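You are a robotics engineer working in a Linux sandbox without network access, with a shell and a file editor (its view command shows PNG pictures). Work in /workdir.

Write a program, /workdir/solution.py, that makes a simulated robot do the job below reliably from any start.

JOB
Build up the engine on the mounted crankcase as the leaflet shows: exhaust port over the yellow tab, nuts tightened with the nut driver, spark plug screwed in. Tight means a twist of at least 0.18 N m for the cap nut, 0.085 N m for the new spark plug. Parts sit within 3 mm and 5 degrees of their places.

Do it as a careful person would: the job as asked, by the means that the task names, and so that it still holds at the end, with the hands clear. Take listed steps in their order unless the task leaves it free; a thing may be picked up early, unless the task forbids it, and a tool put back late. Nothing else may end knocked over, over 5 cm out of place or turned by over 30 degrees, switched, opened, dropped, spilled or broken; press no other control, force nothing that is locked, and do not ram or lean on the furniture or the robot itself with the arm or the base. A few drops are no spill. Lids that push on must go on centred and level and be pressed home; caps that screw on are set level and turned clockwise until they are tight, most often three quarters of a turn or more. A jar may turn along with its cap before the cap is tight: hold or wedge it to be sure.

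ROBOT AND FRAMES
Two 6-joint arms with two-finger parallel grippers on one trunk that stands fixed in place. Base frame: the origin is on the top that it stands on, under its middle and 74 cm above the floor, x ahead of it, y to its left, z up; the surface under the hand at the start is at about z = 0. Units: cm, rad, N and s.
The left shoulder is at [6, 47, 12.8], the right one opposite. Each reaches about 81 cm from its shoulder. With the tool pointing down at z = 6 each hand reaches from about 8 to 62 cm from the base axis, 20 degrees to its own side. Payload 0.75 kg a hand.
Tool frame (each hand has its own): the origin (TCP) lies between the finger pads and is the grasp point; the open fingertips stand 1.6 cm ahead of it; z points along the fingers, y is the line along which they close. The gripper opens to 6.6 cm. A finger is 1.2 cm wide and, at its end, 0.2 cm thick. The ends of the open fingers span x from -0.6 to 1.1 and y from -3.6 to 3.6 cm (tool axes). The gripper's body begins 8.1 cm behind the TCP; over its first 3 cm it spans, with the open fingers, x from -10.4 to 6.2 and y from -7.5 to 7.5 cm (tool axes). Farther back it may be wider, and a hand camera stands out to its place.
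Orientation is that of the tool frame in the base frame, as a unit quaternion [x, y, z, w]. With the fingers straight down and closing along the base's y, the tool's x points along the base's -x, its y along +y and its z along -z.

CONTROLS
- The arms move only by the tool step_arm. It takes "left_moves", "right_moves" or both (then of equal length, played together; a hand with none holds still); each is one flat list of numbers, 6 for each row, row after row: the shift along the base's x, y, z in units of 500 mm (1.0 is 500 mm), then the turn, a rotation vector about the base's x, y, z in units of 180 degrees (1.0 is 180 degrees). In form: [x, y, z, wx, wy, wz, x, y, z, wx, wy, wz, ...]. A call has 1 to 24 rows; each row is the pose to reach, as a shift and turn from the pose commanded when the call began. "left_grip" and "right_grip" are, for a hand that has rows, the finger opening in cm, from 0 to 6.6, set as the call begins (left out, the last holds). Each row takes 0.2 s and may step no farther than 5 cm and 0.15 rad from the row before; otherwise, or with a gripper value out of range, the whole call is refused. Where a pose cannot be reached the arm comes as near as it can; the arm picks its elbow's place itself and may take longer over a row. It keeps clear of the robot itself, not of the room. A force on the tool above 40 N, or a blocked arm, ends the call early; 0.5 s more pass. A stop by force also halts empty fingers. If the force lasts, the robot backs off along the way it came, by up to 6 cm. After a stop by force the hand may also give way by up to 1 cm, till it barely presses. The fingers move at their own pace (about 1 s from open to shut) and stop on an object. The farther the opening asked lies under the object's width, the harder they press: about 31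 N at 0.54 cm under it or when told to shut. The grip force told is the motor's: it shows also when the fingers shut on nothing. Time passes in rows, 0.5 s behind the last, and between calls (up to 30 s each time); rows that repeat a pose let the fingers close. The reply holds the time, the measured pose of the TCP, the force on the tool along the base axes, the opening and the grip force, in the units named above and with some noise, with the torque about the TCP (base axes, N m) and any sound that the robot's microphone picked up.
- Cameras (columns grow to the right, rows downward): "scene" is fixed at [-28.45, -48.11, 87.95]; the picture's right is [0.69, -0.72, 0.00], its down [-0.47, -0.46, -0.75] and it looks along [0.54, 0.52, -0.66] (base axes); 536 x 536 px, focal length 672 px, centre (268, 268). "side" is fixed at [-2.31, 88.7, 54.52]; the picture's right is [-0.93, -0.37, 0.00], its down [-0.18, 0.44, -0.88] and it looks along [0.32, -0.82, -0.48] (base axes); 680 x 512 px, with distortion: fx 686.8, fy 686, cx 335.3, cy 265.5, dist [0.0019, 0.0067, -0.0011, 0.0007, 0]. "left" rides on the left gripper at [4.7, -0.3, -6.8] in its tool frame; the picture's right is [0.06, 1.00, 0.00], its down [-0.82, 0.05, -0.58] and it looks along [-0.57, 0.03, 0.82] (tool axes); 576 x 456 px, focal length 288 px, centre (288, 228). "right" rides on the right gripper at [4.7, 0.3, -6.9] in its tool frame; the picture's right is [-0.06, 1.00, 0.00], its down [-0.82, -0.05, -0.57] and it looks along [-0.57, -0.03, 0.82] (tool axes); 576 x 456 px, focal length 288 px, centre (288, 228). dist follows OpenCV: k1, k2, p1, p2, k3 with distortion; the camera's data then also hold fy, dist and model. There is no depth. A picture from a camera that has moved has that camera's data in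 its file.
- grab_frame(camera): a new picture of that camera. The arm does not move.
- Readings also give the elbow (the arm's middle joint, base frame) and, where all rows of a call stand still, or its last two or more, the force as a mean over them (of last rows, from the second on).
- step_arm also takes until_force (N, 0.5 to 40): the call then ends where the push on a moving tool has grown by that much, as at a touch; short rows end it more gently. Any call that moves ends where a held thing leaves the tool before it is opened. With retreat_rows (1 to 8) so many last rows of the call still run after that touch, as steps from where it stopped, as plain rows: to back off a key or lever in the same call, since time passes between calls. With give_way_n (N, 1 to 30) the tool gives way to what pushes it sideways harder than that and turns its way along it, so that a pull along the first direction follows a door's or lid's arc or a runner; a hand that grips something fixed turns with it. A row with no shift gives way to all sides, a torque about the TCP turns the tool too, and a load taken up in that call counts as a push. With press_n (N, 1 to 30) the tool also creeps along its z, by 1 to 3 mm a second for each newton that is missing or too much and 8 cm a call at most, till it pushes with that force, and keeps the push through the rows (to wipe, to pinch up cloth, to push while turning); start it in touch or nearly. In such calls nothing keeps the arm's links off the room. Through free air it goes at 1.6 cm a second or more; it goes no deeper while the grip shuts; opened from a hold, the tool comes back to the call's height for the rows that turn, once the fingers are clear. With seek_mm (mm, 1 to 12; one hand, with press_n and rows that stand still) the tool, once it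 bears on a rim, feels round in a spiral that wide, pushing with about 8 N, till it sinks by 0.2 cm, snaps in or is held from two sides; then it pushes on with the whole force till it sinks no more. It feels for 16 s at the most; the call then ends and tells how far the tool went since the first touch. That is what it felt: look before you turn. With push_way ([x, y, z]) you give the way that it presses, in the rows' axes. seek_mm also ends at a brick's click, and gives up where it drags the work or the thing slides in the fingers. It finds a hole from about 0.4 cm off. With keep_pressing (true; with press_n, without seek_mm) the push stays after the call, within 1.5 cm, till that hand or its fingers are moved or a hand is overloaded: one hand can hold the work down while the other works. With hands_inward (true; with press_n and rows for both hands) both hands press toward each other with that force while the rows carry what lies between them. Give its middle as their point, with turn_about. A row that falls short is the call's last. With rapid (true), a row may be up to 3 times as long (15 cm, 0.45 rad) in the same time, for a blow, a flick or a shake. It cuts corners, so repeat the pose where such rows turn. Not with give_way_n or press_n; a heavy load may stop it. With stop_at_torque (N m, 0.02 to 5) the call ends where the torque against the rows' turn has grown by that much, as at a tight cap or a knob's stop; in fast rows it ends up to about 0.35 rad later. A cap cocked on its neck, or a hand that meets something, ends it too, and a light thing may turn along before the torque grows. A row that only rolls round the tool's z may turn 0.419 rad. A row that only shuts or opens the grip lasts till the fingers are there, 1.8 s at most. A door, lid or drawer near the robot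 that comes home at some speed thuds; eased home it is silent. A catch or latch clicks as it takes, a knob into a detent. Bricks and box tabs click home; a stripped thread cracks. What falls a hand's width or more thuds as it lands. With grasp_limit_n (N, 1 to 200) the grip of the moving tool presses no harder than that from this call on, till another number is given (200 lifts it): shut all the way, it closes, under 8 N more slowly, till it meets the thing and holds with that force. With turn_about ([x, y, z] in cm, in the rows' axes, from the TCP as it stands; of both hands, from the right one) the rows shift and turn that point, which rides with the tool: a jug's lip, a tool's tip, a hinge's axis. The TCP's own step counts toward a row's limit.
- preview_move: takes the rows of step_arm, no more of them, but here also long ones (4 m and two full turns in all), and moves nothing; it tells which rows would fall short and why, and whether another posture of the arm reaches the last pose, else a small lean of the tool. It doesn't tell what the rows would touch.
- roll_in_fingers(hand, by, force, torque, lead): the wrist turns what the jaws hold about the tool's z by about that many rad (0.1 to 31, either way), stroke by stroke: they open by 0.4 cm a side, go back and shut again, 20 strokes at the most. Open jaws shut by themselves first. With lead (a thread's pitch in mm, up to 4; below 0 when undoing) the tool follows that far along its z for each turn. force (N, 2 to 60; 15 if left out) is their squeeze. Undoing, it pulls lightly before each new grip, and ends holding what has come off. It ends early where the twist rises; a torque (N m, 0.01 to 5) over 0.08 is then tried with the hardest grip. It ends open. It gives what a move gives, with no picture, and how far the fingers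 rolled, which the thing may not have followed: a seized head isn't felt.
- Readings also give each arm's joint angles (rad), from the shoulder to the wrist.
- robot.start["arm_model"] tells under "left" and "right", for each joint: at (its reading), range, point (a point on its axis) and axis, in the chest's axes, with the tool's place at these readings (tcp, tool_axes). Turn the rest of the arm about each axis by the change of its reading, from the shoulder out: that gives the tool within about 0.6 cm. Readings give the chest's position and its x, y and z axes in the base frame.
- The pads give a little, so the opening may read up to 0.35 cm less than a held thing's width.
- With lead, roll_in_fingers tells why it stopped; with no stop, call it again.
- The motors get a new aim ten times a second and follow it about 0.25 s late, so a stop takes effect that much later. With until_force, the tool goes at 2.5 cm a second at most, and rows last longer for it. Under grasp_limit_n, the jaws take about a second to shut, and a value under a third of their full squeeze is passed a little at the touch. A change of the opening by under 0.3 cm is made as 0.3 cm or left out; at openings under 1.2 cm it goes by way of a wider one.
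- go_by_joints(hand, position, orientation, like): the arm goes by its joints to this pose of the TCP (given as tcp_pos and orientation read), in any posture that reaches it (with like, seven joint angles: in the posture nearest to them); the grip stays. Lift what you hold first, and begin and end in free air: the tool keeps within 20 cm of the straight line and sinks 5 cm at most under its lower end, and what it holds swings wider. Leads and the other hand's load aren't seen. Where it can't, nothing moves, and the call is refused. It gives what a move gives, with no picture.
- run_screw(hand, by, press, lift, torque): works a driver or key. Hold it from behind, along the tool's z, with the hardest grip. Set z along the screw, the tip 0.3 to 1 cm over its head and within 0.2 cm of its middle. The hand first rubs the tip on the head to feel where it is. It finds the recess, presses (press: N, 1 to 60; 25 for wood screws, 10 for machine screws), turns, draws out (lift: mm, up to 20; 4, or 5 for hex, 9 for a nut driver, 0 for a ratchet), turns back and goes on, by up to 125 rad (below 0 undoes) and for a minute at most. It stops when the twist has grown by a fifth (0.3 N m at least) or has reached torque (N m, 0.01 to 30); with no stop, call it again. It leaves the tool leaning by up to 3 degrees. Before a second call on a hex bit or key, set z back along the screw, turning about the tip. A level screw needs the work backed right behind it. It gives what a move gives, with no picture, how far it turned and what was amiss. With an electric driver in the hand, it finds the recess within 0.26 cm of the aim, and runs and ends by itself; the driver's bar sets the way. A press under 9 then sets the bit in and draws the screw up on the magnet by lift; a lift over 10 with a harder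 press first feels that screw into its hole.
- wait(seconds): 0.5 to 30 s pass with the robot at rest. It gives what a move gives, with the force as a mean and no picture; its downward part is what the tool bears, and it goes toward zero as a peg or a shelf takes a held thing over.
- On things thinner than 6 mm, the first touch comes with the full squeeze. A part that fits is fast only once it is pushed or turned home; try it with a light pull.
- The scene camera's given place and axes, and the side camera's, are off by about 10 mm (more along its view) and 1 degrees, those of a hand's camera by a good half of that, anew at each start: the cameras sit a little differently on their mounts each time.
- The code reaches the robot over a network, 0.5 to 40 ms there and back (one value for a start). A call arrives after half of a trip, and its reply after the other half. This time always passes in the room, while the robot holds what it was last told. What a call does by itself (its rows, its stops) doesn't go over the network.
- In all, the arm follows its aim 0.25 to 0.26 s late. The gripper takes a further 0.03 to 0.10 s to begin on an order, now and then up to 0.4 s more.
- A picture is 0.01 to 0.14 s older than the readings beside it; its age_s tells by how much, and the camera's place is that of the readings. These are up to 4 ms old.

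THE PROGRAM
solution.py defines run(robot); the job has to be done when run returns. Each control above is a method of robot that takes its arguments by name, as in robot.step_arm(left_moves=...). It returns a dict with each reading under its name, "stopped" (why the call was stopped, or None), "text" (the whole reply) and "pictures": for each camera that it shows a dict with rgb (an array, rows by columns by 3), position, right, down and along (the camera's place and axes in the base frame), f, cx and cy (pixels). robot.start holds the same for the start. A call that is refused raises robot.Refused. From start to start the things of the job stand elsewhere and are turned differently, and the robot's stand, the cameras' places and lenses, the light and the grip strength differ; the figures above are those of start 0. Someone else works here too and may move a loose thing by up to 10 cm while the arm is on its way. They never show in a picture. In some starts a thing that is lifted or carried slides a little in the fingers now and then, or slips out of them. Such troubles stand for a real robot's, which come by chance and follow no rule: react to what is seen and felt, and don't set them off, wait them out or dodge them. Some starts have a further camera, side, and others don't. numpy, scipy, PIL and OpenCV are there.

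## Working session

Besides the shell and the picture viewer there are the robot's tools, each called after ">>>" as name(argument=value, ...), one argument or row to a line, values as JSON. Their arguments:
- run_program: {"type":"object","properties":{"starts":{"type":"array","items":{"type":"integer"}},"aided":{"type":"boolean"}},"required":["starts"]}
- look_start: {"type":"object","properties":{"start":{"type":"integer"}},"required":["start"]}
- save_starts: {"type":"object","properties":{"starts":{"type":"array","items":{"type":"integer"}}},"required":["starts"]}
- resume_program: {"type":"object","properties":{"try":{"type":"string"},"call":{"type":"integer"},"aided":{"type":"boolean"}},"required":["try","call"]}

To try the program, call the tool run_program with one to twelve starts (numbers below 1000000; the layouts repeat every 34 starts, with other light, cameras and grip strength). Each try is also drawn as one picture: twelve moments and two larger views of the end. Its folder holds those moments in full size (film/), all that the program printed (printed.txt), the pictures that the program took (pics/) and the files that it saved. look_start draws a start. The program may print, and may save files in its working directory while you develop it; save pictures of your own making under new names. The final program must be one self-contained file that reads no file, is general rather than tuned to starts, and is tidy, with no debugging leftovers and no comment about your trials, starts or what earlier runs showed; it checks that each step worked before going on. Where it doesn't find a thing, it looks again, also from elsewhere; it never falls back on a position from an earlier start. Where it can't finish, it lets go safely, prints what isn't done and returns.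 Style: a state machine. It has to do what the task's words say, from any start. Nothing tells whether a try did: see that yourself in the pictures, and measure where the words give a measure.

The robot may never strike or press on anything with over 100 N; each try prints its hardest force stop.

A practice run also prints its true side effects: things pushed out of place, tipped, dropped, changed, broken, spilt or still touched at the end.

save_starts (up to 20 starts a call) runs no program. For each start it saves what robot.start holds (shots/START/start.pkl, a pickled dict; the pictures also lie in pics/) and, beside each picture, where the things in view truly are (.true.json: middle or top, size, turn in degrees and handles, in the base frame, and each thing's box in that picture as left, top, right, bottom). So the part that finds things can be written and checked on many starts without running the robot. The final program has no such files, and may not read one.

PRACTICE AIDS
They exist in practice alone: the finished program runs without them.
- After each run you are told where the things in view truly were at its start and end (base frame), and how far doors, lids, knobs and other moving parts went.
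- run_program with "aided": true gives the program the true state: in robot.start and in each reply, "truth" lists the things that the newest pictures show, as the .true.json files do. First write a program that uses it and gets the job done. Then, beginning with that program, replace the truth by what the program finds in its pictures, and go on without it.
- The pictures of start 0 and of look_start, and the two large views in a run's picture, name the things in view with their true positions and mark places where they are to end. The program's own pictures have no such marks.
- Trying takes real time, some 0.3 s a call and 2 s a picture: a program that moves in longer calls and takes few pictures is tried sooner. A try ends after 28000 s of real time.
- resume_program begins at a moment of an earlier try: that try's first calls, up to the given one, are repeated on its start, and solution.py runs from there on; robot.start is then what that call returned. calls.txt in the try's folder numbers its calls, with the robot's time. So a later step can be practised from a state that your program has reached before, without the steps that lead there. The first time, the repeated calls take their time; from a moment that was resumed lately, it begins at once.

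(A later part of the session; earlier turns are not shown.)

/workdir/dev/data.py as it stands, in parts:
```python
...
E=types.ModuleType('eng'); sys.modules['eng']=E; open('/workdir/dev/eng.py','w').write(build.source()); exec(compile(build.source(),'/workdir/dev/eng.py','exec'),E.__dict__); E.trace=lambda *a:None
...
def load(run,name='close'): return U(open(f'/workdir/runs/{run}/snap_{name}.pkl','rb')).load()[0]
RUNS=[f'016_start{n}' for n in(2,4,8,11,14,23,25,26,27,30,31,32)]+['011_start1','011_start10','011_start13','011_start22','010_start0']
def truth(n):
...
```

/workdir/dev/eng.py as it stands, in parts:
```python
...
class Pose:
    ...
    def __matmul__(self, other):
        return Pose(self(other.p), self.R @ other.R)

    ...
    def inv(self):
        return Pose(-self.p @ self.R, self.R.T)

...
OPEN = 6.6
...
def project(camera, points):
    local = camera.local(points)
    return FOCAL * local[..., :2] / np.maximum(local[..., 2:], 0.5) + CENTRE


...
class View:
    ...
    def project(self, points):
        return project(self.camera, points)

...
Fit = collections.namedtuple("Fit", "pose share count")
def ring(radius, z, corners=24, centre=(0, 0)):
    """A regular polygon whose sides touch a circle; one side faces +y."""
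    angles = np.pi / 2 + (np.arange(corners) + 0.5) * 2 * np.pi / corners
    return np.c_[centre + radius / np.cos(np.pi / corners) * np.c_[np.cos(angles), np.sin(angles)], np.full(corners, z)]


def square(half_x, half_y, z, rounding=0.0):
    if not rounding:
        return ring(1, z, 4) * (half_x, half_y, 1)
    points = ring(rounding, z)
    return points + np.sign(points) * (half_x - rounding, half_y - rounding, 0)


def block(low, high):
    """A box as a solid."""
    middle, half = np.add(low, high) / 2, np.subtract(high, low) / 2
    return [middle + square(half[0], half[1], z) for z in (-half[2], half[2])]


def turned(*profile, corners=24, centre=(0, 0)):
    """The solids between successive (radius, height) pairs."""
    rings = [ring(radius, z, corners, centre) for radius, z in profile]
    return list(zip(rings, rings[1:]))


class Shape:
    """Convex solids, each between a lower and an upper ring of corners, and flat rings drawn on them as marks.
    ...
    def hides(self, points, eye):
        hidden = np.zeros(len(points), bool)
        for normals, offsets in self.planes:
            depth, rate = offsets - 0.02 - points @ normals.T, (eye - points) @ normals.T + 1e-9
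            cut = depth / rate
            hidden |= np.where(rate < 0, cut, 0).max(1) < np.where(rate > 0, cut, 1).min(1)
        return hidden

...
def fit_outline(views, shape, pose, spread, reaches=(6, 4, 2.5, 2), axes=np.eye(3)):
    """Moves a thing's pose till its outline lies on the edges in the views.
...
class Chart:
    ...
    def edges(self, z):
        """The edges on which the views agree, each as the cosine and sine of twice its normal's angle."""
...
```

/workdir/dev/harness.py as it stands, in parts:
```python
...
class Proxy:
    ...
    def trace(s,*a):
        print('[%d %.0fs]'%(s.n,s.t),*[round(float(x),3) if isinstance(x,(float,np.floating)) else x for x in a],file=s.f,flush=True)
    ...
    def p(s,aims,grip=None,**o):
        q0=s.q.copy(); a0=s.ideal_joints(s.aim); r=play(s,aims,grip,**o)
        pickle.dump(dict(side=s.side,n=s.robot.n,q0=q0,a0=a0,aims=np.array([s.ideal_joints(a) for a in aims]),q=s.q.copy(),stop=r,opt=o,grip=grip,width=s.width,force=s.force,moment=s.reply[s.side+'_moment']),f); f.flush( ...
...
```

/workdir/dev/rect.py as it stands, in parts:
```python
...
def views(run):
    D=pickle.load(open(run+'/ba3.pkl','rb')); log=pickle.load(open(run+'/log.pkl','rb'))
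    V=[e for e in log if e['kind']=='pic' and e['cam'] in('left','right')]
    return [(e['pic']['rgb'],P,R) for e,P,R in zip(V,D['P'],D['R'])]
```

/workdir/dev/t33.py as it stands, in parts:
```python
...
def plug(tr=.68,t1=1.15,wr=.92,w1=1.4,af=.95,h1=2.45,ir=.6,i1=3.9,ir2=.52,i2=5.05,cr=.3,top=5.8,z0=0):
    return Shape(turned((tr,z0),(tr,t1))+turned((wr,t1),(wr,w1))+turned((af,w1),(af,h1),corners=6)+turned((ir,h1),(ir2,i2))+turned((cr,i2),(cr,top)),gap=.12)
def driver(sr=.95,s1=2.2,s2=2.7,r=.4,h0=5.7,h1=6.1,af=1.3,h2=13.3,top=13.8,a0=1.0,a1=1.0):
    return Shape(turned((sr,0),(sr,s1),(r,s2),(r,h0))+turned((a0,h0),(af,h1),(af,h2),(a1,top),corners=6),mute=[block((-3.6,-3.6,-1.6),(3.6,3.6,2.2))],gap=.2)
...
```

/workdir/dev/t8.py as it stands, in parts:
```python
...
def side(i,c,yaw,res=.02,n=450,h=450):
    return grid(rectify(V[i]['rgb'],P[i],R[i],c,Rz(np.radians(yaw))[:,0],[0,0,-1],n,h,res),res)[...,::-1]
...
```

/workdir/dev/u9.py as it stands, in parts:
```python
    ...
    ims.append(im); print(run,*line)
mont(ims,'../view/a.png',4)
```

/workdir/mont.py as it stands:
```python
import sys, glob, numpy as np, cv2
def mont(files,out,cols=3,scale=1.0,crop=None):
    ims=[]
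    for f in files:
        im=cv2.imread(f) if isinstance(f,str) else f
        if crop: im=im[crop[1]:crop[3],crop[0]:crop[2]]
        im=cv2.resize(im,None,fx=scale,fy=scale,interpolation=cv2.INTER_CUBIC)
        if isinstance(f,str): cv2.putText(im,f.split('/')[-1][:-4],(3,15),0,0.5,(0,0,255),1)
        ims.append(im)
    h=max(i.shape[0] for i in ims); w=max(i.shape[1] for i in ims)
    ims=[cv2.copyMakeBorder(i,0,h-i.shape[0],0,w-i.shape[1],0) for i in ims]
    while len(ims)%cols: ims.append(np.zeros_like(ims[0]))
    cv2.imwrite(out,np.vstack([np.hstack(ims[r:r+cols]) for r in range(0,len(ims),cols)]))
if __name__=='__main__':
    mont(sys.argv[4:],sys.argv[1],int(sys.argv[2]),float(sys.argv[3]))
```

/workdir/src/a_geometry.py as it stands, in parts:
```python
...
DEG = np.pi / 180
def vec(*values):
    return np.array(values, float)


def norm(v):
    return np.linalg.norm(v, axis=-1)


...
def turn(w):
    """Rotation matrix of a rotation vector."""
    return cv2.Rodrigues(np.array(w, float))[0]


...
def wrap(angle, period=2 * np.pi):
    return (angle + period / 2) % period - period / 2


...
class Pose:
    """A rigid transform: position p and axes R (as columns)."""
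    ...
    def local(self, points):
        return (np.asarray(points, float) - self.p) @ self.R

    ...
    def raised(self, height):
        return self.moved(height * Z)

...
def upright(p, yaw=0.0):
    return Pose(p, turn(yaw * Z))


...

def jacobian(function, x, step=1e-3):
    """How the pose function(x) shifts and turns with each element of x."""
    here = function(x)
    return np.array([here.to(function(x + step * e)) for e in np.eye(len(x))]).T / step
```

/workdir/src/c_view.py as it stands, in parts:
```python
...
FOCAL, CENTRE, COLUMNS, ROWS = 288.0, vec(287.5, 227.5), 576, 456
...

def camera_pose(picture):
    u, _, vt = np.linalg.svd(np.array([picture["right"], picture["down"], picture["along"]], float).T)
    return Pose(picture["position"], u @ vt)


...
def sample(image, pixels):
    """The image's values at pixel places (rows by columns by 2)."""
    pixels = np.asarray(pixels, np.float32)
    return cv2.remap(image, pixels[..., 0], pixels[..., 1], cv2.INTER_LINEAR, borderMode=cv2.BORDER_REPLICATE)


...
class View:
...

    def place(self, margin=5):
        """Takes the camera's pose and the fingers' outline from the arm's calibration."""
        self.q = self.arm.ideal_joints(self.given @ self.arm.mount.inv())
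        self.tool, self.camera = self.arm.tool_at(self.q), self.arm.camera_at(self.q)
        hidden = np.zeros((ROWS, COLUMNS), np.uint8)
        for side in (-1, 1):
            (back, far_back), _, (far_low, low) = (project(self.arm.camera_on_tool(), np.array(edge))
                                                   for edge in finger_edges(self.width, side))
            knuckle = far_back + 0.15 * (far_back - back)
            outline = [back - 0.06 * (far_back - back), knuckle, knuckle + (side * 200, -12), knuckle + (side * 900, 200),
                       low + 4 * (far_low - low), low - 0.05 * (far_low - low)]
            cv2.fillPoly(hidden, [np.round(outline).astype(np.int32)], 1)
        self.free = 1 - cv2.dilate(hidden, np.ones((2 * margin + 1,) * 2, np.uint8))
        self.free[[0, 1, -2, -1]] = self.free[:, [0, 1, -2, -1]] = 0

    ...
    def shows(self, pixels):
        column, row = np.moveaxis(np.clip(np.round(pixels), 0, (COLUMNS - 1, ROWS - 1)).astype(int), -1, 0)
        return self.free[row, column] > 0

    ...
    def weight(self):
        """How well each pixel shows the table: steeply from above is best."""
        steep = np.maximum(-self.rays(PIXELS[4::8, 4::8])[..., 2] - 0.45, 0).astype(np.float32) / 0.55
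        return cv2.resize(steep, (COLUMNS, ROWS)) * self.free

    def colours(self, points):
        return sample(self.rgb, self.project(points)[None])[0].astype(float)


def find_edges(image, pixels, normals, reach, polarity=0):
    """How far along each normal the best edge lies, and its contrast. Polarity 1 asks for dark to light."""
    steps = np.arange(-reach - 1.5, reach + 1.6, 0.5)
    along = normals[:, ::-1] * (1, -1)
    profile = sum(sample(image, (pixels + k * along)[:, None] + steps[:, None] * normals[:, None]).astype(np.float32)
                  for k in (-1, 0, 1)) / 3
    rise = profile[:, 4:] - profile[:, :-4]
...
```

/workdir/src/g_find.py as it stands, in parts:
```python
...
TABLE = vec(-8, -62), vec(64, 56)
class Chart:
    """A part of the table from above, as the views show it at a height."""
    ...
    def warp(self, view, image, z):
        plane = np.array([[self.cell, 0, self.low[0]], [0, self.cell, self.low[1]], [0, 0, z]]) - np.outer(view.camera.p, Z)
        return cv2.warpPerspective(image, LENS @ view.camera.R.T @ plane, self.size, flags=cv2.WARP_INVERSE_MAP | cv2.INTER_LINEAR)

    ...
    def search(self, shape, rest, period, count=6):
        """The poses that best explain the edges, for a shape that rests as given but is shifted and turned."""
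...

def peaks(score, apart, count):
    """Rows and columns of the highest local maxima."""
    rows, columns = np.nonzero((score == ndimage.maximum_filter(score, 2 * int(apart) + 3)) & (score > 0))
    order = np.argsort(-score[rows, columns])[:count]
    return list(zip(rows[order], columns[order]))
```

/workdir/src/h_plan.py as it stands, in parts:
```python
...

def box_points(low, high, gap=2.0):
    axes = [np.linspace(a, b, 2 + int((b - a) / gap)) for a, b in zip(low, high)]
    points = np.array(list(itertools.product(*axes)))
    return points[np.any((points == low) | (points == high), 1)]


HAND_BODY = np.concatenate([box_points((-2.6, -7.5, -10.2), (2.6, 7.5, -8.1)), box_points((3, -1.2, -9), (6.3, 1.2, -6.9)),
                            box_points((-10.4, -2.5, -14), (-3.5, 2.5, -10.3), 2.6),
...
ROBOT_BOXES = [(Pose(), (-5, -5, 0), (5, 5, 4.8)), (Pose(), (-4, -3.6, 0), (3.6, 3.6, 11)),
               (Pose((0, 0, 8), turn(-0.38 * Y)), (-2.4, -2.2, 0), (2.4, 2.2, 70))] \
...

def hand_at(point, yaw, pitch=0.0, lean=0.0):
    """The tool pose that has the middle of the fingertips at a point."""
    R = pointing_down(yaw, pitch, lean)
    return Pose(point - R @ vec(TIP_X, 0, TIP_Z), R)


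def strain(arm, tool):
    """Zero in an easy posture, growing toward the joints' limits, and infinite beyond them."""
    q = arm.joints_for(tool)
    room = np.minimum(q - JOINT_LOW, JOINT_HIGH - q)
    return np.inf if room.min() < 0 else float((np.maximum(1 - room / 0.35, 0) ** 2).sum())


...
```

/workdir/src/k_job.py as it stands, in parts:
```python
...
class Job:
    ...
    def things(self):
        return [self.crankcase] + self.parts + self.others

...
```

View /workdir/view/a.png

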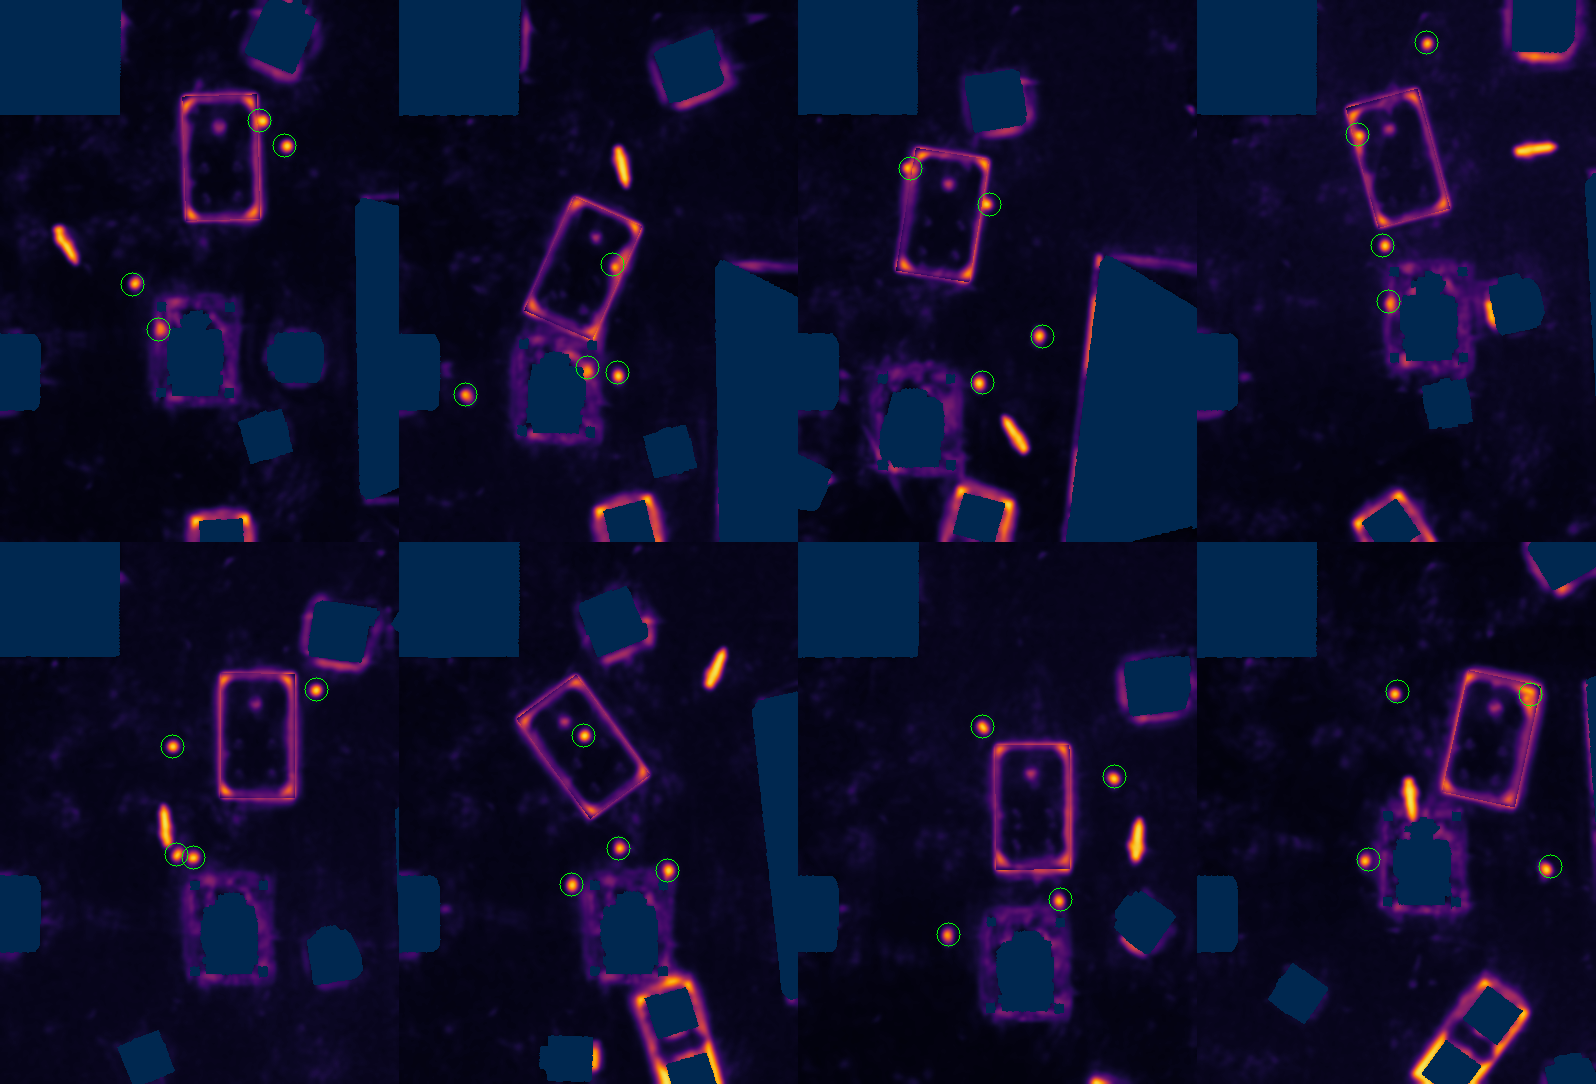

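```bash
cd /workdir/dev; cat > u10.py <<'E'
from data import *
ims=[]
for run in RUNS[:8]:
    job=load(run)
    for th,L in job.close.items():
        if 'plug' in th.name or 'driver' in th.name or th.name=='barrel':
            for v in L[:1+('plug' in th.name and run in RUNS[4:8])]:
                c=v.project(th.pose((0,0,7 if 'driver' in th.name else 1 if 'plug' in th.name else 3))); s=1.3 if 'plug' in th.name else .75 if 'driver' in th.name else .9; M=np.array([[s,0,115-s*c[0]],[0,s,115-s*c[1]]]); im=cv2.warpAffine(v.rgb[...,::-1],M,(230,230),flags=cv2.INTER_CUBIC)
                cv2.putText(im,run[9:],(2,12),0,.45,(0,0,255)); ims.append((th.name,im))
mont([i for _,i in sorted(ims,key=lambda x:x[0])],'../view/a.png',7)
E
python3 u10.py
```

```text
(no output)
```

View /workdir/view/a.png

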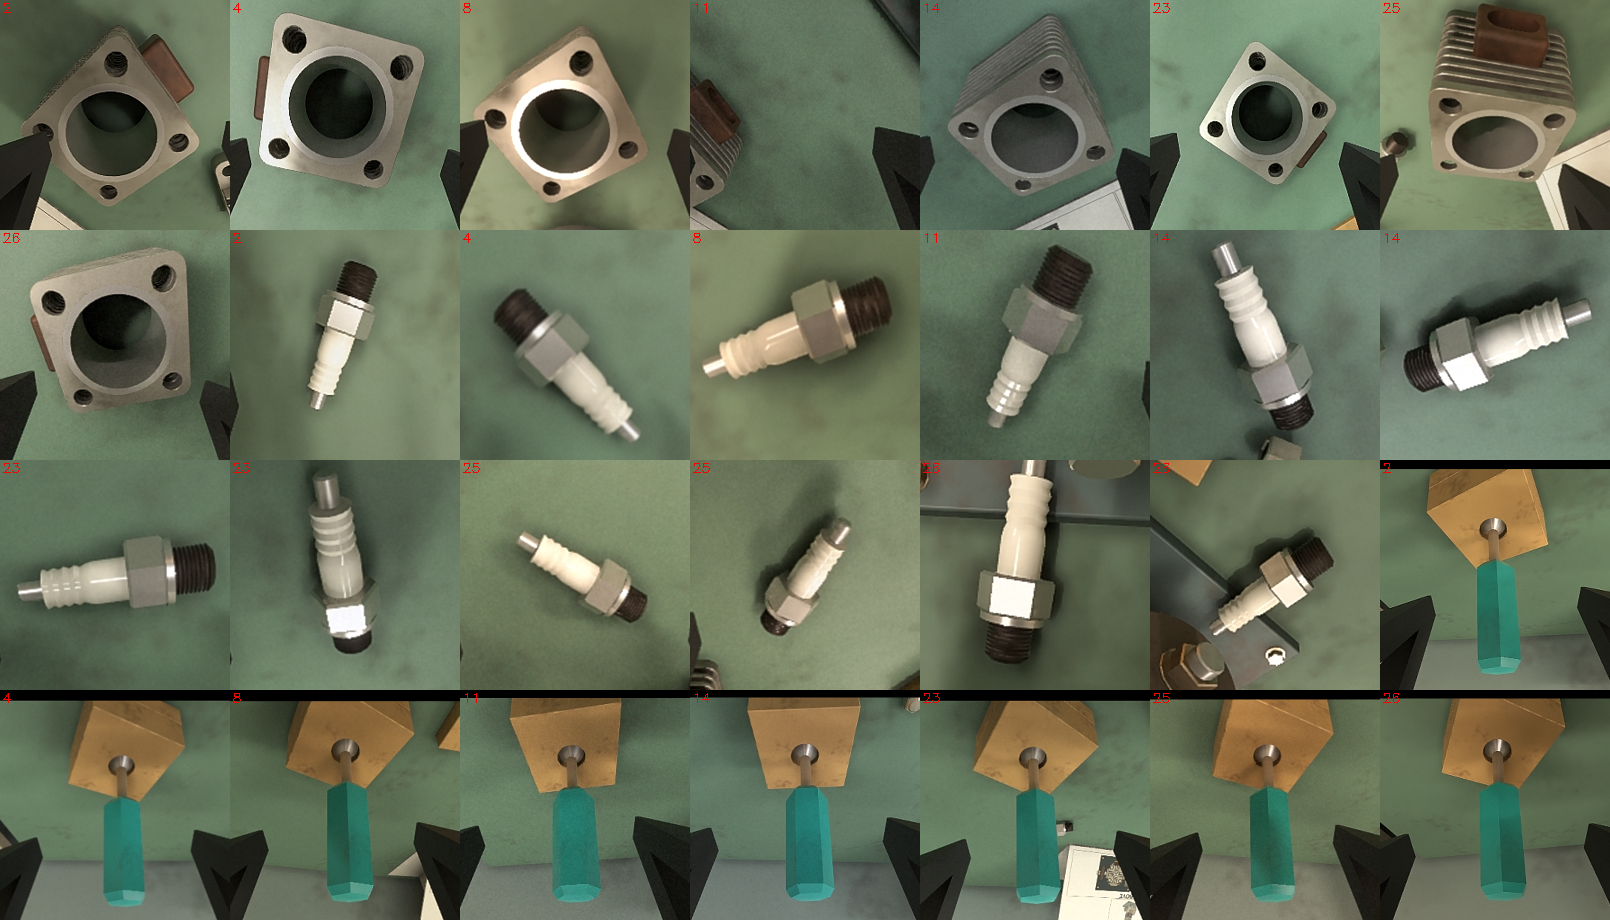

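```bash
cd /workdir; cp -r src dev/src_old; cat > src/f_things.py <<'E'


# ----------------------------------------------------------------------------- the things of the job
# Each thing's frame has its origin in the middle of its underside and z along its axis.

PLATE_TOP, DECK, PISTON_TOP, STUD_TOP = 0.8, 9.8, 12.5, 17.6
GASKET, BARREL, HEAD_PLATE, HEAD, NUT, PLUG, PLUG_THREAD, DRIVER = 0.15, 5.4, 1.22, 2.62, 1.45, 5.68, 1.09, 13.8
REST_TOP, STAND_FLOOR, STAND_TOP = 1.5, 1.6, 4.0
BARREL_SEAT = DECK + GASKET
HEAD_SEAT = BARREL_SEAT + BARREL + GASKET
NUT_SEAT = HEAD_SEAT + HEAD_PLATE
STUDS = 2.15 * np.array([(1, 1), (-1, -1), (-1, 1), (1, -1)])
LEAFLET_SLOPE = Pose(R=turn(-33 * DEG * X))
# Weights on the logarithms of red, green and blue that bring out a colour.
YELLOW, GREEN, BROWN, TEAL, BRIGHT = vec(1, 1, -2), vec(-1.5, 2, -0.5), vec(2, -1.2, -0.8), vec(-2, 1, 1), vec(0.3, 0.3, 0.3)

Box = collections.namedtuple("Box", "pose low high")
Grip = collections.namedtuple("Grip", "height depths widths opening squeeze")
Grasp = collections.namedtuple("Grasp", "tool width cost")


def box(half_x, half_y, bottom, top, centre=(0, 0)):
    return Box(Pose((*centre, 0)), (-half_x, -half_y, bottom), (half_x, half_y, top))


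def flange(half, z, bore):
    return [square(half, half, z, 0.6), ring(bore, z)] + [ring(0.435, z, centre=stud) for stud in STUDS]


def lying(radius, roll=0.0):
    """The resting pose of a thing on its side."""
    return Pose(radius * Z, turn(np.pi / 2 * X) @ turn(roll * Z))


def upside_down(height):
    return Pose(height * Z, turn(np.pi * X))


class Thing:
    """Something on the table, and where it is.

    shape is its outline and boxes its bulk; the first box has a flat top if it is a support. turns is how often the
    outline repeats round the axis, rests are the ways it can lie, and tints are (point, colour) marks that tell it
    from its like or tell its sides apart.
    """

    def __init__(self, name, shape, boxes, turns=1, rests=(Pose(),), tints=(), grip=None):
        self.name, self.shape, self.boxes, self.turns = name, shape, boxes, turns
        self.rests, self.tints, self.grip = rests, tints, grip
        self.pose = None
        self.points = np.concatenate([pose(box_points(low, high)) for pose, low, high in boxes])
        self.centre = (self.points.min(0) + self.points.max(0)) / 2 * Z
        self.radius = norm(self.points - self.centre).max()

    def bulk(self):
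        return [] if self.pose is None else [Box(self.pose @ pose, low, high) for pose, low, high in self.boxes]

    def grasps(self):
        """Tool poses in the thing's frame with the fingers closing across its axis."""
        height, depths, widths, _, _ = self.grip
        count = self.turns * len(widths)
        for k, pitch, (shallow, depth) in itertools.product(range(count), range(-165, 181, 15), enumerate(depths)):
            tool = hand_at(height * Z, k * 2 * np.pi / count, pitch * DEG) @ Pose(depth * Z)
            yield Grasp(tool, widths[k % len(widths)], 0.2 * shallow + 0.3 * (k % len(widths)))


def make_crankcase():
    """Its yellow tab is on the -x side."""
    body = [box(3.5, 2.4, 0, 8.2), box(4, 1.8, 2.2, 8.2), box(3, 3, 6, DECK), box(0.8, 1.5, 7.9, 9.1, (-3.8, 0)),
            box(1.6, 1.8, 2.8, 8, (0, -4.2)), box(2.6, 0.7, 3.5, 7.3, (0, -5.3)), box(0.9, 8.1, 4.5, 6.3),
            box(4.1, 1.7, 2.9, 7.9, (0, 4.6)), box(3.1, 1.7, 1.3, 9.5, (0, 4.6))]
    shape = Shape([rod for stud in STUDS for rod in turned((0.345, DECK), (0.335, STUD_TOP), centre=stud)],
                  [square(3, 3, DECK, 0.6), ring(2.0, PISTON_TOP), square(5.75, 7, PLATE_TOP)],
                  [block(pose(low) + 0.2, pose(high) - 0.2) for pose, low, high in body]
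                  + turned((1.95, DECK), (1.95, PISTON_TOP)), 0.28)
    boxes = [box(5.75, 7, 0, PLATE_TOP), *body, box(2, 2, DECK, PISTON_TOP), *(box(0.35, 0.35, DECK, STUD_TOP, at) for at in STUDS),
             *(box(0.55, 0.55, 0, 1.25, at) for at in itertools.product((-4.8, 4.8), (-6, 6)))]
    return Thing("crankcase", shape, boxes, 2, tints=[((-4.1, y, 9.05), YELLOW / 2) for y in (-1, 1)])


def make_board(name, half_x, half_y, top):
    return Thing(name, Shape([block((-half_x, -half_y, 0), (half_x, half_y, top))], gap=0.35), [box(half_x, half_y, 0, top)],
                 4 if half_x == half_y else 2, tints=[((0, half_y - 0.6, top), BROWN)])


def make_leaflet():
    """Its origin is the middle of its front edge, and it leans toward +y."""
    sheet = LEAFLET_SLOPE(np.array([(-21, 0, 0), (21, 0, 0), (21, 0, 7), (-21, 0, 7)]))
    shape = Shape([(sheet[[0, 1, 1, 0]] + [0 * Y, 0 * Y, 0.1 * Y, 0.1 * Y], sheet[[3, 2, 2, 3]] + [0 * Y, 0 * Y, 0.1 * Y, 0.1 * Y])], gap=0.6)
    return Thing("leaflet", shape, [Box(LEAFLET_SLOPE, (-21, 0, 0), (21, 15, 32))],
                 tints=[((x, y, z), sign * BRIGHT / 2) for x in (-19, 0, 19) for y, z, sign in ((0.5, 0.7, 1), (-1.2, 0, -1))])


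def make_gasket(name, bore, colour):
    tints = [((x, y, GASKET), colour / 4) for x, y in 2.55 * np.array([(1, 0), (0, 1), (-1, 0), (0, -1)])]
    return Thing(name, Shape(marks=flange(2.95, GASKET, bore), gap=0.2), [box(2.95, 2.95, 0, GASKET)], 4, tints=tints,
                 grip=Grip(GASKET / 2, (0.52,), (5.9,), OPEN, 14))


def make_barrel():
    """Its exhaust port is on the -x side."""
    shape = Shape(marks=flange(3.0, BARREL, 2.04), mute=[block((-2.85, -2.85, 0), (2.85, 2.85, BARREL))], gap=0.2)
    return Thing("barrel", shape, [box(3, 3, 0, BARREL), box(0.6, 1.4, 0.5, 3, (-3.6, 0))], 4,
                 tints=[((-3.75, y, 2.6), BROWN / 2) for y in (-0.6, 0.6)], grip=Grip(4.1, (0.8,), (6.0,), OPEN, 200))


def make_head():
    fins = []
    for k, y in itertools.product(range(4), (-0.72, 0, 0.72)):
        low, high = block((1.0, y - 0.07, HEAD_PLATE - 0.1), (2.95, y + 0.07, HEAD - 0.05))
        high[high[:, 0] > 2, 2] -= 0.35
        fins.append([upright((0, 0, 0), k * np.pi / 2)(rim) for rim in (low, high)])
    shape = Shape([(square(3, 3, 0, 0.62), square(3, 3, HEAD_PLATE, 0.62))] + turned((1.3, HEAD_PLATE - 0.1), (1.3, HEAD)),
                  [ring(0.74, HEAD)] + flange(3, HEAD_PLATE, 1)[2:], fins, 0.2)
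    boxes = [box(3, 3, 0, HEAD_PLATE), box(3, 0.8, 0, HEAD - 0.1), box(0.8, 3, 0, HEAD - 0.1), box(0.95, 0.95, 0, HEAD)]
    return Thing("head", shape, boxes, 4, grip=Grip(1.1, (0.5,), (6.0,), OPEN, 200))


def make_nut(number):
    shape = Shape(turned((0.65, 0), (0.65, 1.16), corners=6) + turned((0.47, 1.16), (0.4, NUT)), [ring(0.38, 0, 6)], gap=0.08)
    return Thing("cap nut %d" % number, shape, [box(0.7, 0.65, 0, NUT)], 6, (Pose(), lying(0.65), upside_down(NUT)),
                 grip=Grip(0.7, (0.3, 0.15, 0.0), (1.3, 1.5), 2.8, 200))


def make_plug():
    shape = Shape(turned((0.65, 0), (0.65, PLUG_THREAD)) + turned((0.93, PLUG_THREAD), (0.93, 1.3))
                  + turned((0.95, 1.3), (0.95, 2.38), corners=6) + turned((0.64, 2.38), (0.55, 4.9))
                  + turned((0.27, 4.9), (0.27, PLUG)), gap=0.12)
    return Thing("spark plug", shape, [box(0.65, 0.65, 0, PLUG), box(1, 0.95, PLUG_THREAD, 2.38)], 6, (lying(0.95),),
                 [((0, 0, 3.5), BRIGHT), ((0, 0, 0.6), -BRIGHT)], Grip(1.9, (0.45, 0.25), (1.9, 2.2), 3.6, 200))


def make_driver():
    shape = Shape(turned((0.95, 0), (0.95, 2.4), (0.39, 2.85), (0.39, 6))
                  + turned((0.7, 6), (1.29, 6.7), (1.29, 13.3), (1.04, DRIVER), corners=6), gap=0.2)
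    return Thing("nut driver", shape, [box(0.9, 0.9, 0, 6), box(1.4, 1.3, 6, DRIVER)], 6,
                 tints=[((0, 0, z), TEAL / 2) for z in (8, 12)], grip=Grip(8.0, (1.0,), (2.58,), 4.6, 200))
E
python3 - <<'E'
s=open('/workdir/src/h_plan.py').read()
a=s.index("def box_points"); b=s.index("HAND_BODY =")
bp=s[a:b]; s=s[:a-1]+s[b:]
a=s.index("def hand_at"); b=s.index("def strain")
ha=s[a:b]; s=s[:a]+s[b:]
open('/workdir/src/h_plan.py','w').write(s)
g=open('/workdir/src/a_geometry.py').read()
g=g.replace("def jacobian(",bp+"def jacobian(")
open('/workdir/src/a_geometry.py','w').write(g)
c=open('/workdir/src/c_view.py').read()
c=c.replace("def camera_pose(",ha+"def camera_pose(")
c=c.replace('''    def colours(self, points):
        return sample(self.rgb, self.project(points)[None])[0].astype(float)
''','''    def colours(self, points):
        """The logarithms of the colours at points."""
        return np.log(sample(self.rgb, self.project(points)[None])[0] + 12.0)

    def paint(self, image, points, value):
        """Fills what the hull of some points covers."""
        points = points[self.camera.local(points)[:, 2] > 1]
        if len(points) > 2:
            cv2.fillConvexPoly(image, cv2.convexHull(self.project(points).round().astype(np.int32)), value)
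''')
open('/workdir/src/c_view.py','w').write(c)
E
cat > src/i_scene.py <<'E'


# ----------------------------------------------------------------------------- where everything is


class Scene:
    """The things on the table, and how to find them in views."""

    def __init__(self):
        self.crankcase, self.leaflet = make_crankcase(), make_leaflet()
        self.rest, self.board = make_board("gasket rest", 8.5, 4, 0.6), make_board("peg board", 8.5, 5, 1.6)
        self.stand = make_board("driver stand", 3.6, 3.6, STAND_TOP)
        self.gaskets = [make_gasket("base gasket", 2.14, GREEN), make_gasket("head gasket", 2.04, BROWN)]
        self.barrel, self.head, self.plug, self.driver = make_barrel(), make_head(), make_plug(), make_driver()
        self.nuts = [make_nut(k + 1) for k in range(4)]
        self.supports = [self.crankcase, self.board, self.rest, self.stand]
        self.things = [*self.supports, self.leaflet, *self.gaskets, self.barrel, self.head, self.driver, self.plug, *self.nuts]
        self.dismissed = []

    def bulk(self, *ignored):
        return ROBOT_BOXES + [item for thing in self.things if thing not in ignored for item in thing.bulk()]

    def level(self, thing, point):
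        """How high the thing's underside is if its middle is at a point."""
        for support in self.supports:
            if support.pose is not None and thing not in self.supports:
                _, low, high = support.boxes[0]
                if np.all(abs(support.pose.local(np.r_[point[:2], 0])[:2]) < high[:2]):
                    held = {(self.rest, gasket): REST_TOP for gasket in self.gaskets} | {(self.stand, self.driver): STAND_FLOOR}
                    return held.get((support, thing), high[2])
        return 0.0

    def tint(self, thing, pose, views):
        """How well the colours in the views bear out a pose."""
        total = 0.0
        for point, colour in thing.tints:
            seen = [view.colours(pose([point]))[0] @ colour for view in views if view.shows(view.project(pose(point)))
                    and (thing is not self.barrel or not thing.shape.hides(np.array([point]), pose.local(view.camera.p))[0])]
            total += np.median(seen) if seen else np.nan
        return float(np.clip(np.nan_to_num(total), -1, 1))

    def locate(self, thing, chart, count=3):
        """The best fit of a thing anywhere on a chart."""
        grid = [chart.place(column, row) for column in range(0, chart.size[0], 10) for row in range(0, chart.size[1], 10)]
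        reach = chart.cell * FOCAL / min(view.camera.p[2] for view in chart.views)
        best = (-np.inf, None)
        for rest, level in itertools.product(thing.rests, {self.level(thing, point) for point in grid}):
            rest = (Pose(-rest(thing.centre) * (1, 1, 0)) @ rest).raised(level)
            period = 2 * np.pi / (thing.turns if abs(rest.R[2, 2]) > 0.9 else 1)
            for _, guess in chart.search(thing.shape, rest, period, count):
                if abs(self.level(thing, guess(thing.centre)) - level) > 0.1:
                    continue
                fit = fit_outline(chart.views, thing.shape, guess, vec(0.3, 0.3, 0.05, 0.003, 0.003, 0.05), (2 * reach + 1, 3, 2))
                for k in range(round(2 * np.pi / period)):
                    pose = fit.pose @ upright((0, 0, 0), k * period)
                    score = fit.share * fit.count / (fit.count + 30) + 0.4 * self.tint(thing, pose, chart.views)
                    best = max(best, (score, Fit(pose, fit.share, fit.count)), key=lambda item: item[0])
        trace("located", thing.name, best[0], best[1] and best[1].share)
        return best[1]

    def oddness(self, view, ignored):
        """How much each pixel stands out from the bare top that it should show, and where that can be told."""
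        labels = np.ones((ROWS, COLUMNS), np.uint8)
        for k, support in enumerate(self.supports):
            for pose, low, high in support.bulk()[:1]:
                view.paint(labels, pose(box_points(low, high, 6)), 0)
                view.paint(labels, pose(square(*high)), k + 2)
        tops = [support.boxes[0][1] for support in self.supports]
        for pose, low, high in self.bulk(*ignored):
            if not any(low is top for top in tops):
                view.paint(labels, pose(box_points(low, high, 6)), 0)
        image = np.log(view.rgb + np.float32(12))
        odd, usable = np.zeros((2, ROWS, COLUMNS), np.float32)
        for label in np.unique(labels[labels > 0]):
            region = cv2.erode((labels == label) * view.free, np.ones((5, 5))).astype(np.float32)
            plain = region
            for _ in range(3):
                difference = image - smooth(image * plain[..., None], 14) / (smooth(plain, 14)[..., None] + 1e-4)
                light = difference.mean(-1)
                here = np.minimum(np.hypot(norm(difference - light[..., None]) / 0.16, np.maximum(light, 0) / 0.5), 1)
                plain = region * (1.05 - here)
            odd, usable = odd + region * here, usable + region
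        return odd, usable * view.weight()

    def leads(self, chart, sought, size):
        """Places on the chart where something small lies that is not accounted for, the likeliest first."""
        maps = [self.oddness(view, sought) for view in chart.views]
        found = []
        for level in (0.0, PLATE_TOP, self.board.boxes[0].high[2]):
            odd = sum(chart.warp(view, value * weight, level + 1.15) for view, (value, weight) in zip(chart.views, maps))
            seen = sum(chart.warp(view, weight, level + 1.15) for view, (_, weight) in zip(chart.views, maps))
            score = smooth(odd, size / chart.cell) / (smooth(seen, size / chart.cell) + 0.25)
            found += [(score[row, column], np.r_[chart.place(column, row), level]) for row, column in peaks(score, 0.7 / chart.cell, 40)
                      if self.level(sought[0], chart.place(column, row)) == level]
        places = []
        for score, place in sorted(found, key=lambda item: -item[0]):
            if score > 0.25 and all(norm((place - other)[:2]) > 1.2 for other in places + self.dismissed):
                places.append(place)
                trace("lead", score, place)
        return places

    def find_all(self, views):
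        chart = Chart(views, *TABLE, 0.14)
        for thing in self.things[:9]:
            fit = self.locate(thing, chart.around(self.rest.pose.p, 12) if thing in self.gaskets else chart)
            thing.pose = fit.pose
        self.driver.pose = self.locate(self.driver, chart.around(self.stand.pose.p, 3.5)).pose
        fits = [self.locate(self.plug, chart.around(place, 5)) for place in self.leads(chart, [self.plug], 0.8)[:1]]
        self.plug.pose = fits[0].pose
        for nut, place in zip(self.nuts, self.leads(chart, self.nuts, 0.28)):
            nut.pose = upright(place)
E
python3 - <<'E'
s=open('/workdir/src/g_find.py').read()
s=s.replace('''    def place(self''','''    def around(self, point, radius):
        return Chart(self.views, point[:2] - radius, point[:2] + radius, self.cell)

    def place(self''')
s=s.replace("def peaks(",'''def smooth(image, sigma):
    return cv2.GaussianBlur(image, (0, 0), sigma)


def peaks(''')
open('/workdir/src/g_find.py','w').write(s)
E
mv src/k_job.py dev/k_job_old.txt
cd dev; cat > u11.py <<'E'
from data import *
for run in RUNS[int(sys.argv[1]):int(sys.argv[2])]:
    job=load(run,'survey'); T=truth(int(run.split('t')[-1])); sc=Scene(); L=[]; E.trace=lambda *a:L.append(a); t0=time.time(); sc.find_all(job.views); pickle.dump(sc,open(f'scene_{run}.pkl','wb')); out=[]
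    for th in sc.things[:11]:
        k={'driver stand':'stand'}.get(th.name,th.name); s=[l for l in L if l[1]==th.name][0]; bad=''
        if k in T and k!='crankcase':
            t=T[k][0]; p=th.pose(th.centre) if k=='spark plug' else th.pose((0,9.65,0)) if k=='leaflet' else th.pose.p; d=norm((p-t.p)[:2]); 
            dy=wrap(np.arctan2(*th.pose.R[1::-1,2])-(t.yaw-np.pi/2)) if k=='spark plug' else wrap(th.pose.yaw-t.yaw,2*np.pi/(1 if k=='barrel' else th.turns))
            if d>.9 or abs(dy)>5*DEG: bad=f'!!{d:.1f},{dy/DEG:.0f}'
        if k=='crankcase' and abs(th.pose.yaw)>.1: bad='!!'
        out.append(f'{k[:2]}{k[-1]} {s[2]:.2f}/{s[3]:.2f}{bad}')
    li=max(i for i,l in enumerate(L) if l[0]=='located'); pl=[l for l in L[:li] if l[0]=='lead']
    print(run[9:],'%.0fs'%(time.time()-t0),*out,'| P',*['%.2f'%l[1] for l in pl[:2]],'|',*[('N' if min(norm((t.p-l[2])[:2]) for t in T['cap nut'])<1 else '-')+'%.2f'%l[1] for l in L[li+1:][:6]],flush=True)
E
export OMP_NUM_THREADS=1; (python3 u11.py 0 9 > o1.txt 2>&1 & python3 u11.py 9 17 > o2.txt 2>&1; wait); cat o1.txt o2.txt
```

```text
2 27s cre 1.25/0.86 ped 1.25/0.91 gat 1.29/0.98 std 1.23/0.89 let 0.34/0.33!!72.1,-89 bat 1.35/0.99 het 1.35/0.98 bal 1.26/0.99 hed 0.89/0.91 nur 1.14/0.75 spg 0.73/0.41!!43.1,28 | P 0.80 0.77 | -0.93 N0.93 -0.92 -0.92 N0.91 N0.89
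4 28s cre 1.22/0.83 ped 1.11/0.82 gat 1.15/0.89 std 1.17/0.88 let 0.53/0.29!!1.4,-1 bat 1.36/0.98 het 1.36/0.98 bal 1.21/1.00 hed 0.92/0.93 nur 1.15/0.76 spg 0.68/0.39!!56.8,-166 | P 0.78 0.69 | -0.93 -0.91 -0.91 N0.91 N0.91 N0.90
8 27s cre 1.13/0.74 ped 1.22/0.92 gat 1.35/0.98 std 1.21/0.91 let 0.63/0.44!!53.0,83 bat 1.34/0.99 het 1.33/0.95 bal 1.11/0.99 hed 0.89/0.91 nur 1.21/0.84 spg 0.59/0.34!!26.0,130 | P 0.75 0.73 | N0.92 -0.91 -0.90 -0.89 -0.89 N0.88
11 25s cre 1.22/0.83 ped 1.22/0.93 gat 1.19/0.91 std 1.21/0.91 let 0.45/0.47!!18.1,179 bat 1.37/1.00 het 1.36/0.98 bal 1.18/0.97 hed 0.84/0.85 nur 1.09/0.71 spg 0.49/0.18!!86.6,-81 | P 0.63 0.62 | -0.89 -0.87 N0.87 N0.85 -0.83 -0.79
14 26s cre 1.24/0.86 ped 1.23/0.95 gat 1.10/0.85 std 1.21/0.93 let 0.27/0.37!!59.8,92 bat 1.37/0.98 het 1.34/0.96 bal 1.22/0.98 hed 0.91/0.93 nur 1.11/0.73 spg 0.67/0.36!!34.0,-177 | P 0.79 0.79 | -0.93 -0.92 -0.92 -0.91 -0.90 N0.90
23 28s cre 1.23/0.85 ped 1.14/0.86 gat 1.17/0.91 std 1.18/0.90 let 0.34/0.41!!44.4,96 bat 1.37/0.99 het 1.35/0.98 bal 1.20/1.00 hed 0.90/0.92 nur 1.20/0.82 spg 0.74/0.43!!46.1,-33 | P 0.75 0.74 | -0.93 -0.91 -0.90 N0.90 -0.90 N0.89
25 27s cre 1.22/0.83 ped 1.35/0.97 gat 1.23/0.87 std 1.25/0.89 let 0.29/0.43!!19.3,180 bat 1.34/0.98 het 1.33/0.95 bal 1.35/0.98 hed 0.90/0.92 nur 1.14/0.77 spg 0.39/0.35!!1.4,-85 | P 0.72 0.70 | -0.92 N0.89 N0.89 N0.82 -0.79 N0.79
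26 31s cre 1.21/0.82 ped 1.34/0.96 gat 1.19/0.90 std 1.26/0.93 let 0.43/0.49!!72.5,4 bat 1.36/0.99 het 1.32/0.94 bal 1.27/0.97 hed 0.91/0.93 nur 1.13/0.76 spg 0.78/0.44!!36.9,179 | P 0.83 0.81 | -0.94 -0.93 -0.91 N0.91 -0.89 N0.89
27 32s cre 1.23/0.84 ped 1.26/0.94 gat 1.23/0.94 std 1.17/0.89 let 0.49/0.58!!65.7,91 bat 1.36/0.98 het 1.34/0.96 bal 1.28/1.00 hed 0.91/0.93 nur 1.19/0.80 spg 0.55/0.32!!12.3,55 | P 0.80 0.74 | -0.94 -0.92 N0.89 -0.89 N0.88 -0.88
30 27s cre 1.22/0.83 ped 1.23/0.86 gat 1.29/0.94 std 1.20/0.87 let 0.39/0.43!!65.9,86 bat 1.36/0.99 het 1.33/0.95 bal 1.30/0.98 hed 0.91/0.93 nur 1.09/0.74 spg 0.62/0.33!!42.5,-53 | P 0.77 0.75 | -0.93 -0.92 N0.92 -0.92 N0.91 N0.91
31 29s cre 0.84/0.45 ped 1.16/0.89 gat 1.08/0.93 std 1.15/0.88 let 0.58/0.35 bat 1.35/0.98 het 1.33/0.95 bal 0.95/1.00 hed 0.89/0.91 nur 1.22/0.84 spg 0.60/0.24!!61.4,83 | P 0.77 0.76 | -0.93 -0.93 -0.92 N0.90 N0.90 -0.89
32 28s cre 1.17/0.79 ped 1.22/0.93 gat 1.16/0.86 std 1.18/0.90 let 0.68/0.30!!1.3,-1 bat 1.37/0.99 het 1.32/0.94 bal 1.13/0.98 hed 0.88/0.89 nur 1.19/0.81 spg 0.37/0.33!!1.3,91 | P 0.64 0.61 | N0.92 -0.91 N0.89 N0.89 -0.87 -0.87
1 26s cre 1.18/0.80 ped 1.23/0.94 gat 1.05/0.76 std 1.12/0.86 let 0.32/0.14!!59.2,97 bat 1.34/0.96 het 1.31/0.93 bal 1.22/1.00 hed 0.89/0.91 nur 1.16/0.78 spg 0.62/0.36!!16.9,50 | P 0.72 0.72 | -0.92 -0.91 -0.91 N0.91 -0.89 -0.89
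10 27s cre 1.13/0.75 ped 1.19/0.91 gat 1.13/0.91 std 1.18/0.90 let 0.28/0.31!!67.0,83 bat 1.36/0.98 het 1.31/0.93 bal 1.21/0.99 hed 0.88/0.90 nur 1.15/0.77 spg 0.47/0.28!!31.6,-139 | P 0.72 0.68 | -0.94 N0.91 N0.91 -0.90 N0.90 -0.89
13 29s cre 1.13/0.74 ped 1.18/0.90 gat 1.16/0.82 std 1.06/0.80 let 0.35/0.23!!60.3,-77 bat 1.36/0.98 het 1.22/0.84 bal 1.18/0.98 hed 0.91/0.92 nur 1.10/0.75 spg 0.45/0.12!!74.2,4 | P 0.78 0.76 | -0.94 -0.93 -0.93 N0.93 -0.93 N0.91
22 28s cre 1.20/0.81 ped 1.15/0.84 gat 1.21/0.94 std 1.17/0.87 let 0.28/0.27!!78.2,-93 bat 1.36/0.98 het 1.35/0.98 bal 1.05/0.82 hed 0.84/0.86 nur 1.18/0.80 spg 0.58/0.32!!31.9,-22 | P 0.80 0.74 | -0.92 N0.90 N0.90 -0.89 -0.89 -0.89
0 32s cre 1.22/0.84 ped 1.19/0.93 gat 1.13/0.88 std 1.16/0.89 let 0.63/0.43 bat 1.36/0.99 het 1.35/0.97 bal 1.03/1.00 hed 0.92/0.94 nur 1.11/0.73 spg -0.19/0.24!!66.5,-171 | P 0.72 0.69 | -0.93 N0.92 -0.91 -0.89 N0.88 -0.87
```

```bash
cd /workdir/dev; cat > u12.py <<'E'
from data import *
ims=[]
for run in RUNS[:6]:
    job=load(run,'survey'); T=truth(int(run.split('t')[-1])); th=make_leaflet(); th.pose=T['leaflet'][0]@Pose((0,-9.65,0))
    f=fit_outline(job.views,th.shape,th.pose,vec(1,1,.05,.003,.003,.03),(10,8,5,3,2)); print(th.pose.inv().__matmul__(f.pose).p,f.share)
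    ch=Chart(job.views,(30,-45),vec(75,45),.25); tot=sum(ch.warp(v,v.rgb*v.weight()[...,None],0) for v in job.views)/(sum(ch.warp(v,v.weight(),0) for v in job.views)[...,None]+1e-3)
    im=np.ascontiguousarray(tot[...,::-1]).astype(np.uint8); e=ch.edges(0.); e=cv2.cvtColor(np.clip(np.hypot(*e)*400,0,255).astype(np.uint8),cv2.COLOR_GRAY2BGR)
    for p in f.pose(np.array([(-21,0,0),(21,0,0)])): cv2.circle(im,tuple(((p[:2]-ch.low)/ch.cell).astype(int).tolist()),3,(0,0,255))
    ims+=[im,e]
mont(ims,'../view/a.png',6,1.3)
E
python3 u12.py
```

```text
[0.12 0.37 0.2 ] 0.4861068170899707
[-0.7   0.02  0.21] 0.4439292270003366
[-0.13 -0.17  0.03] 0.3341693928587462
[0.02 0.59 0.14] 0.6568903636359524
[-0.21  0.11  0.17] 0.6301325696636209
[0.09 0.27 0.15] 0.5260019931355595
```

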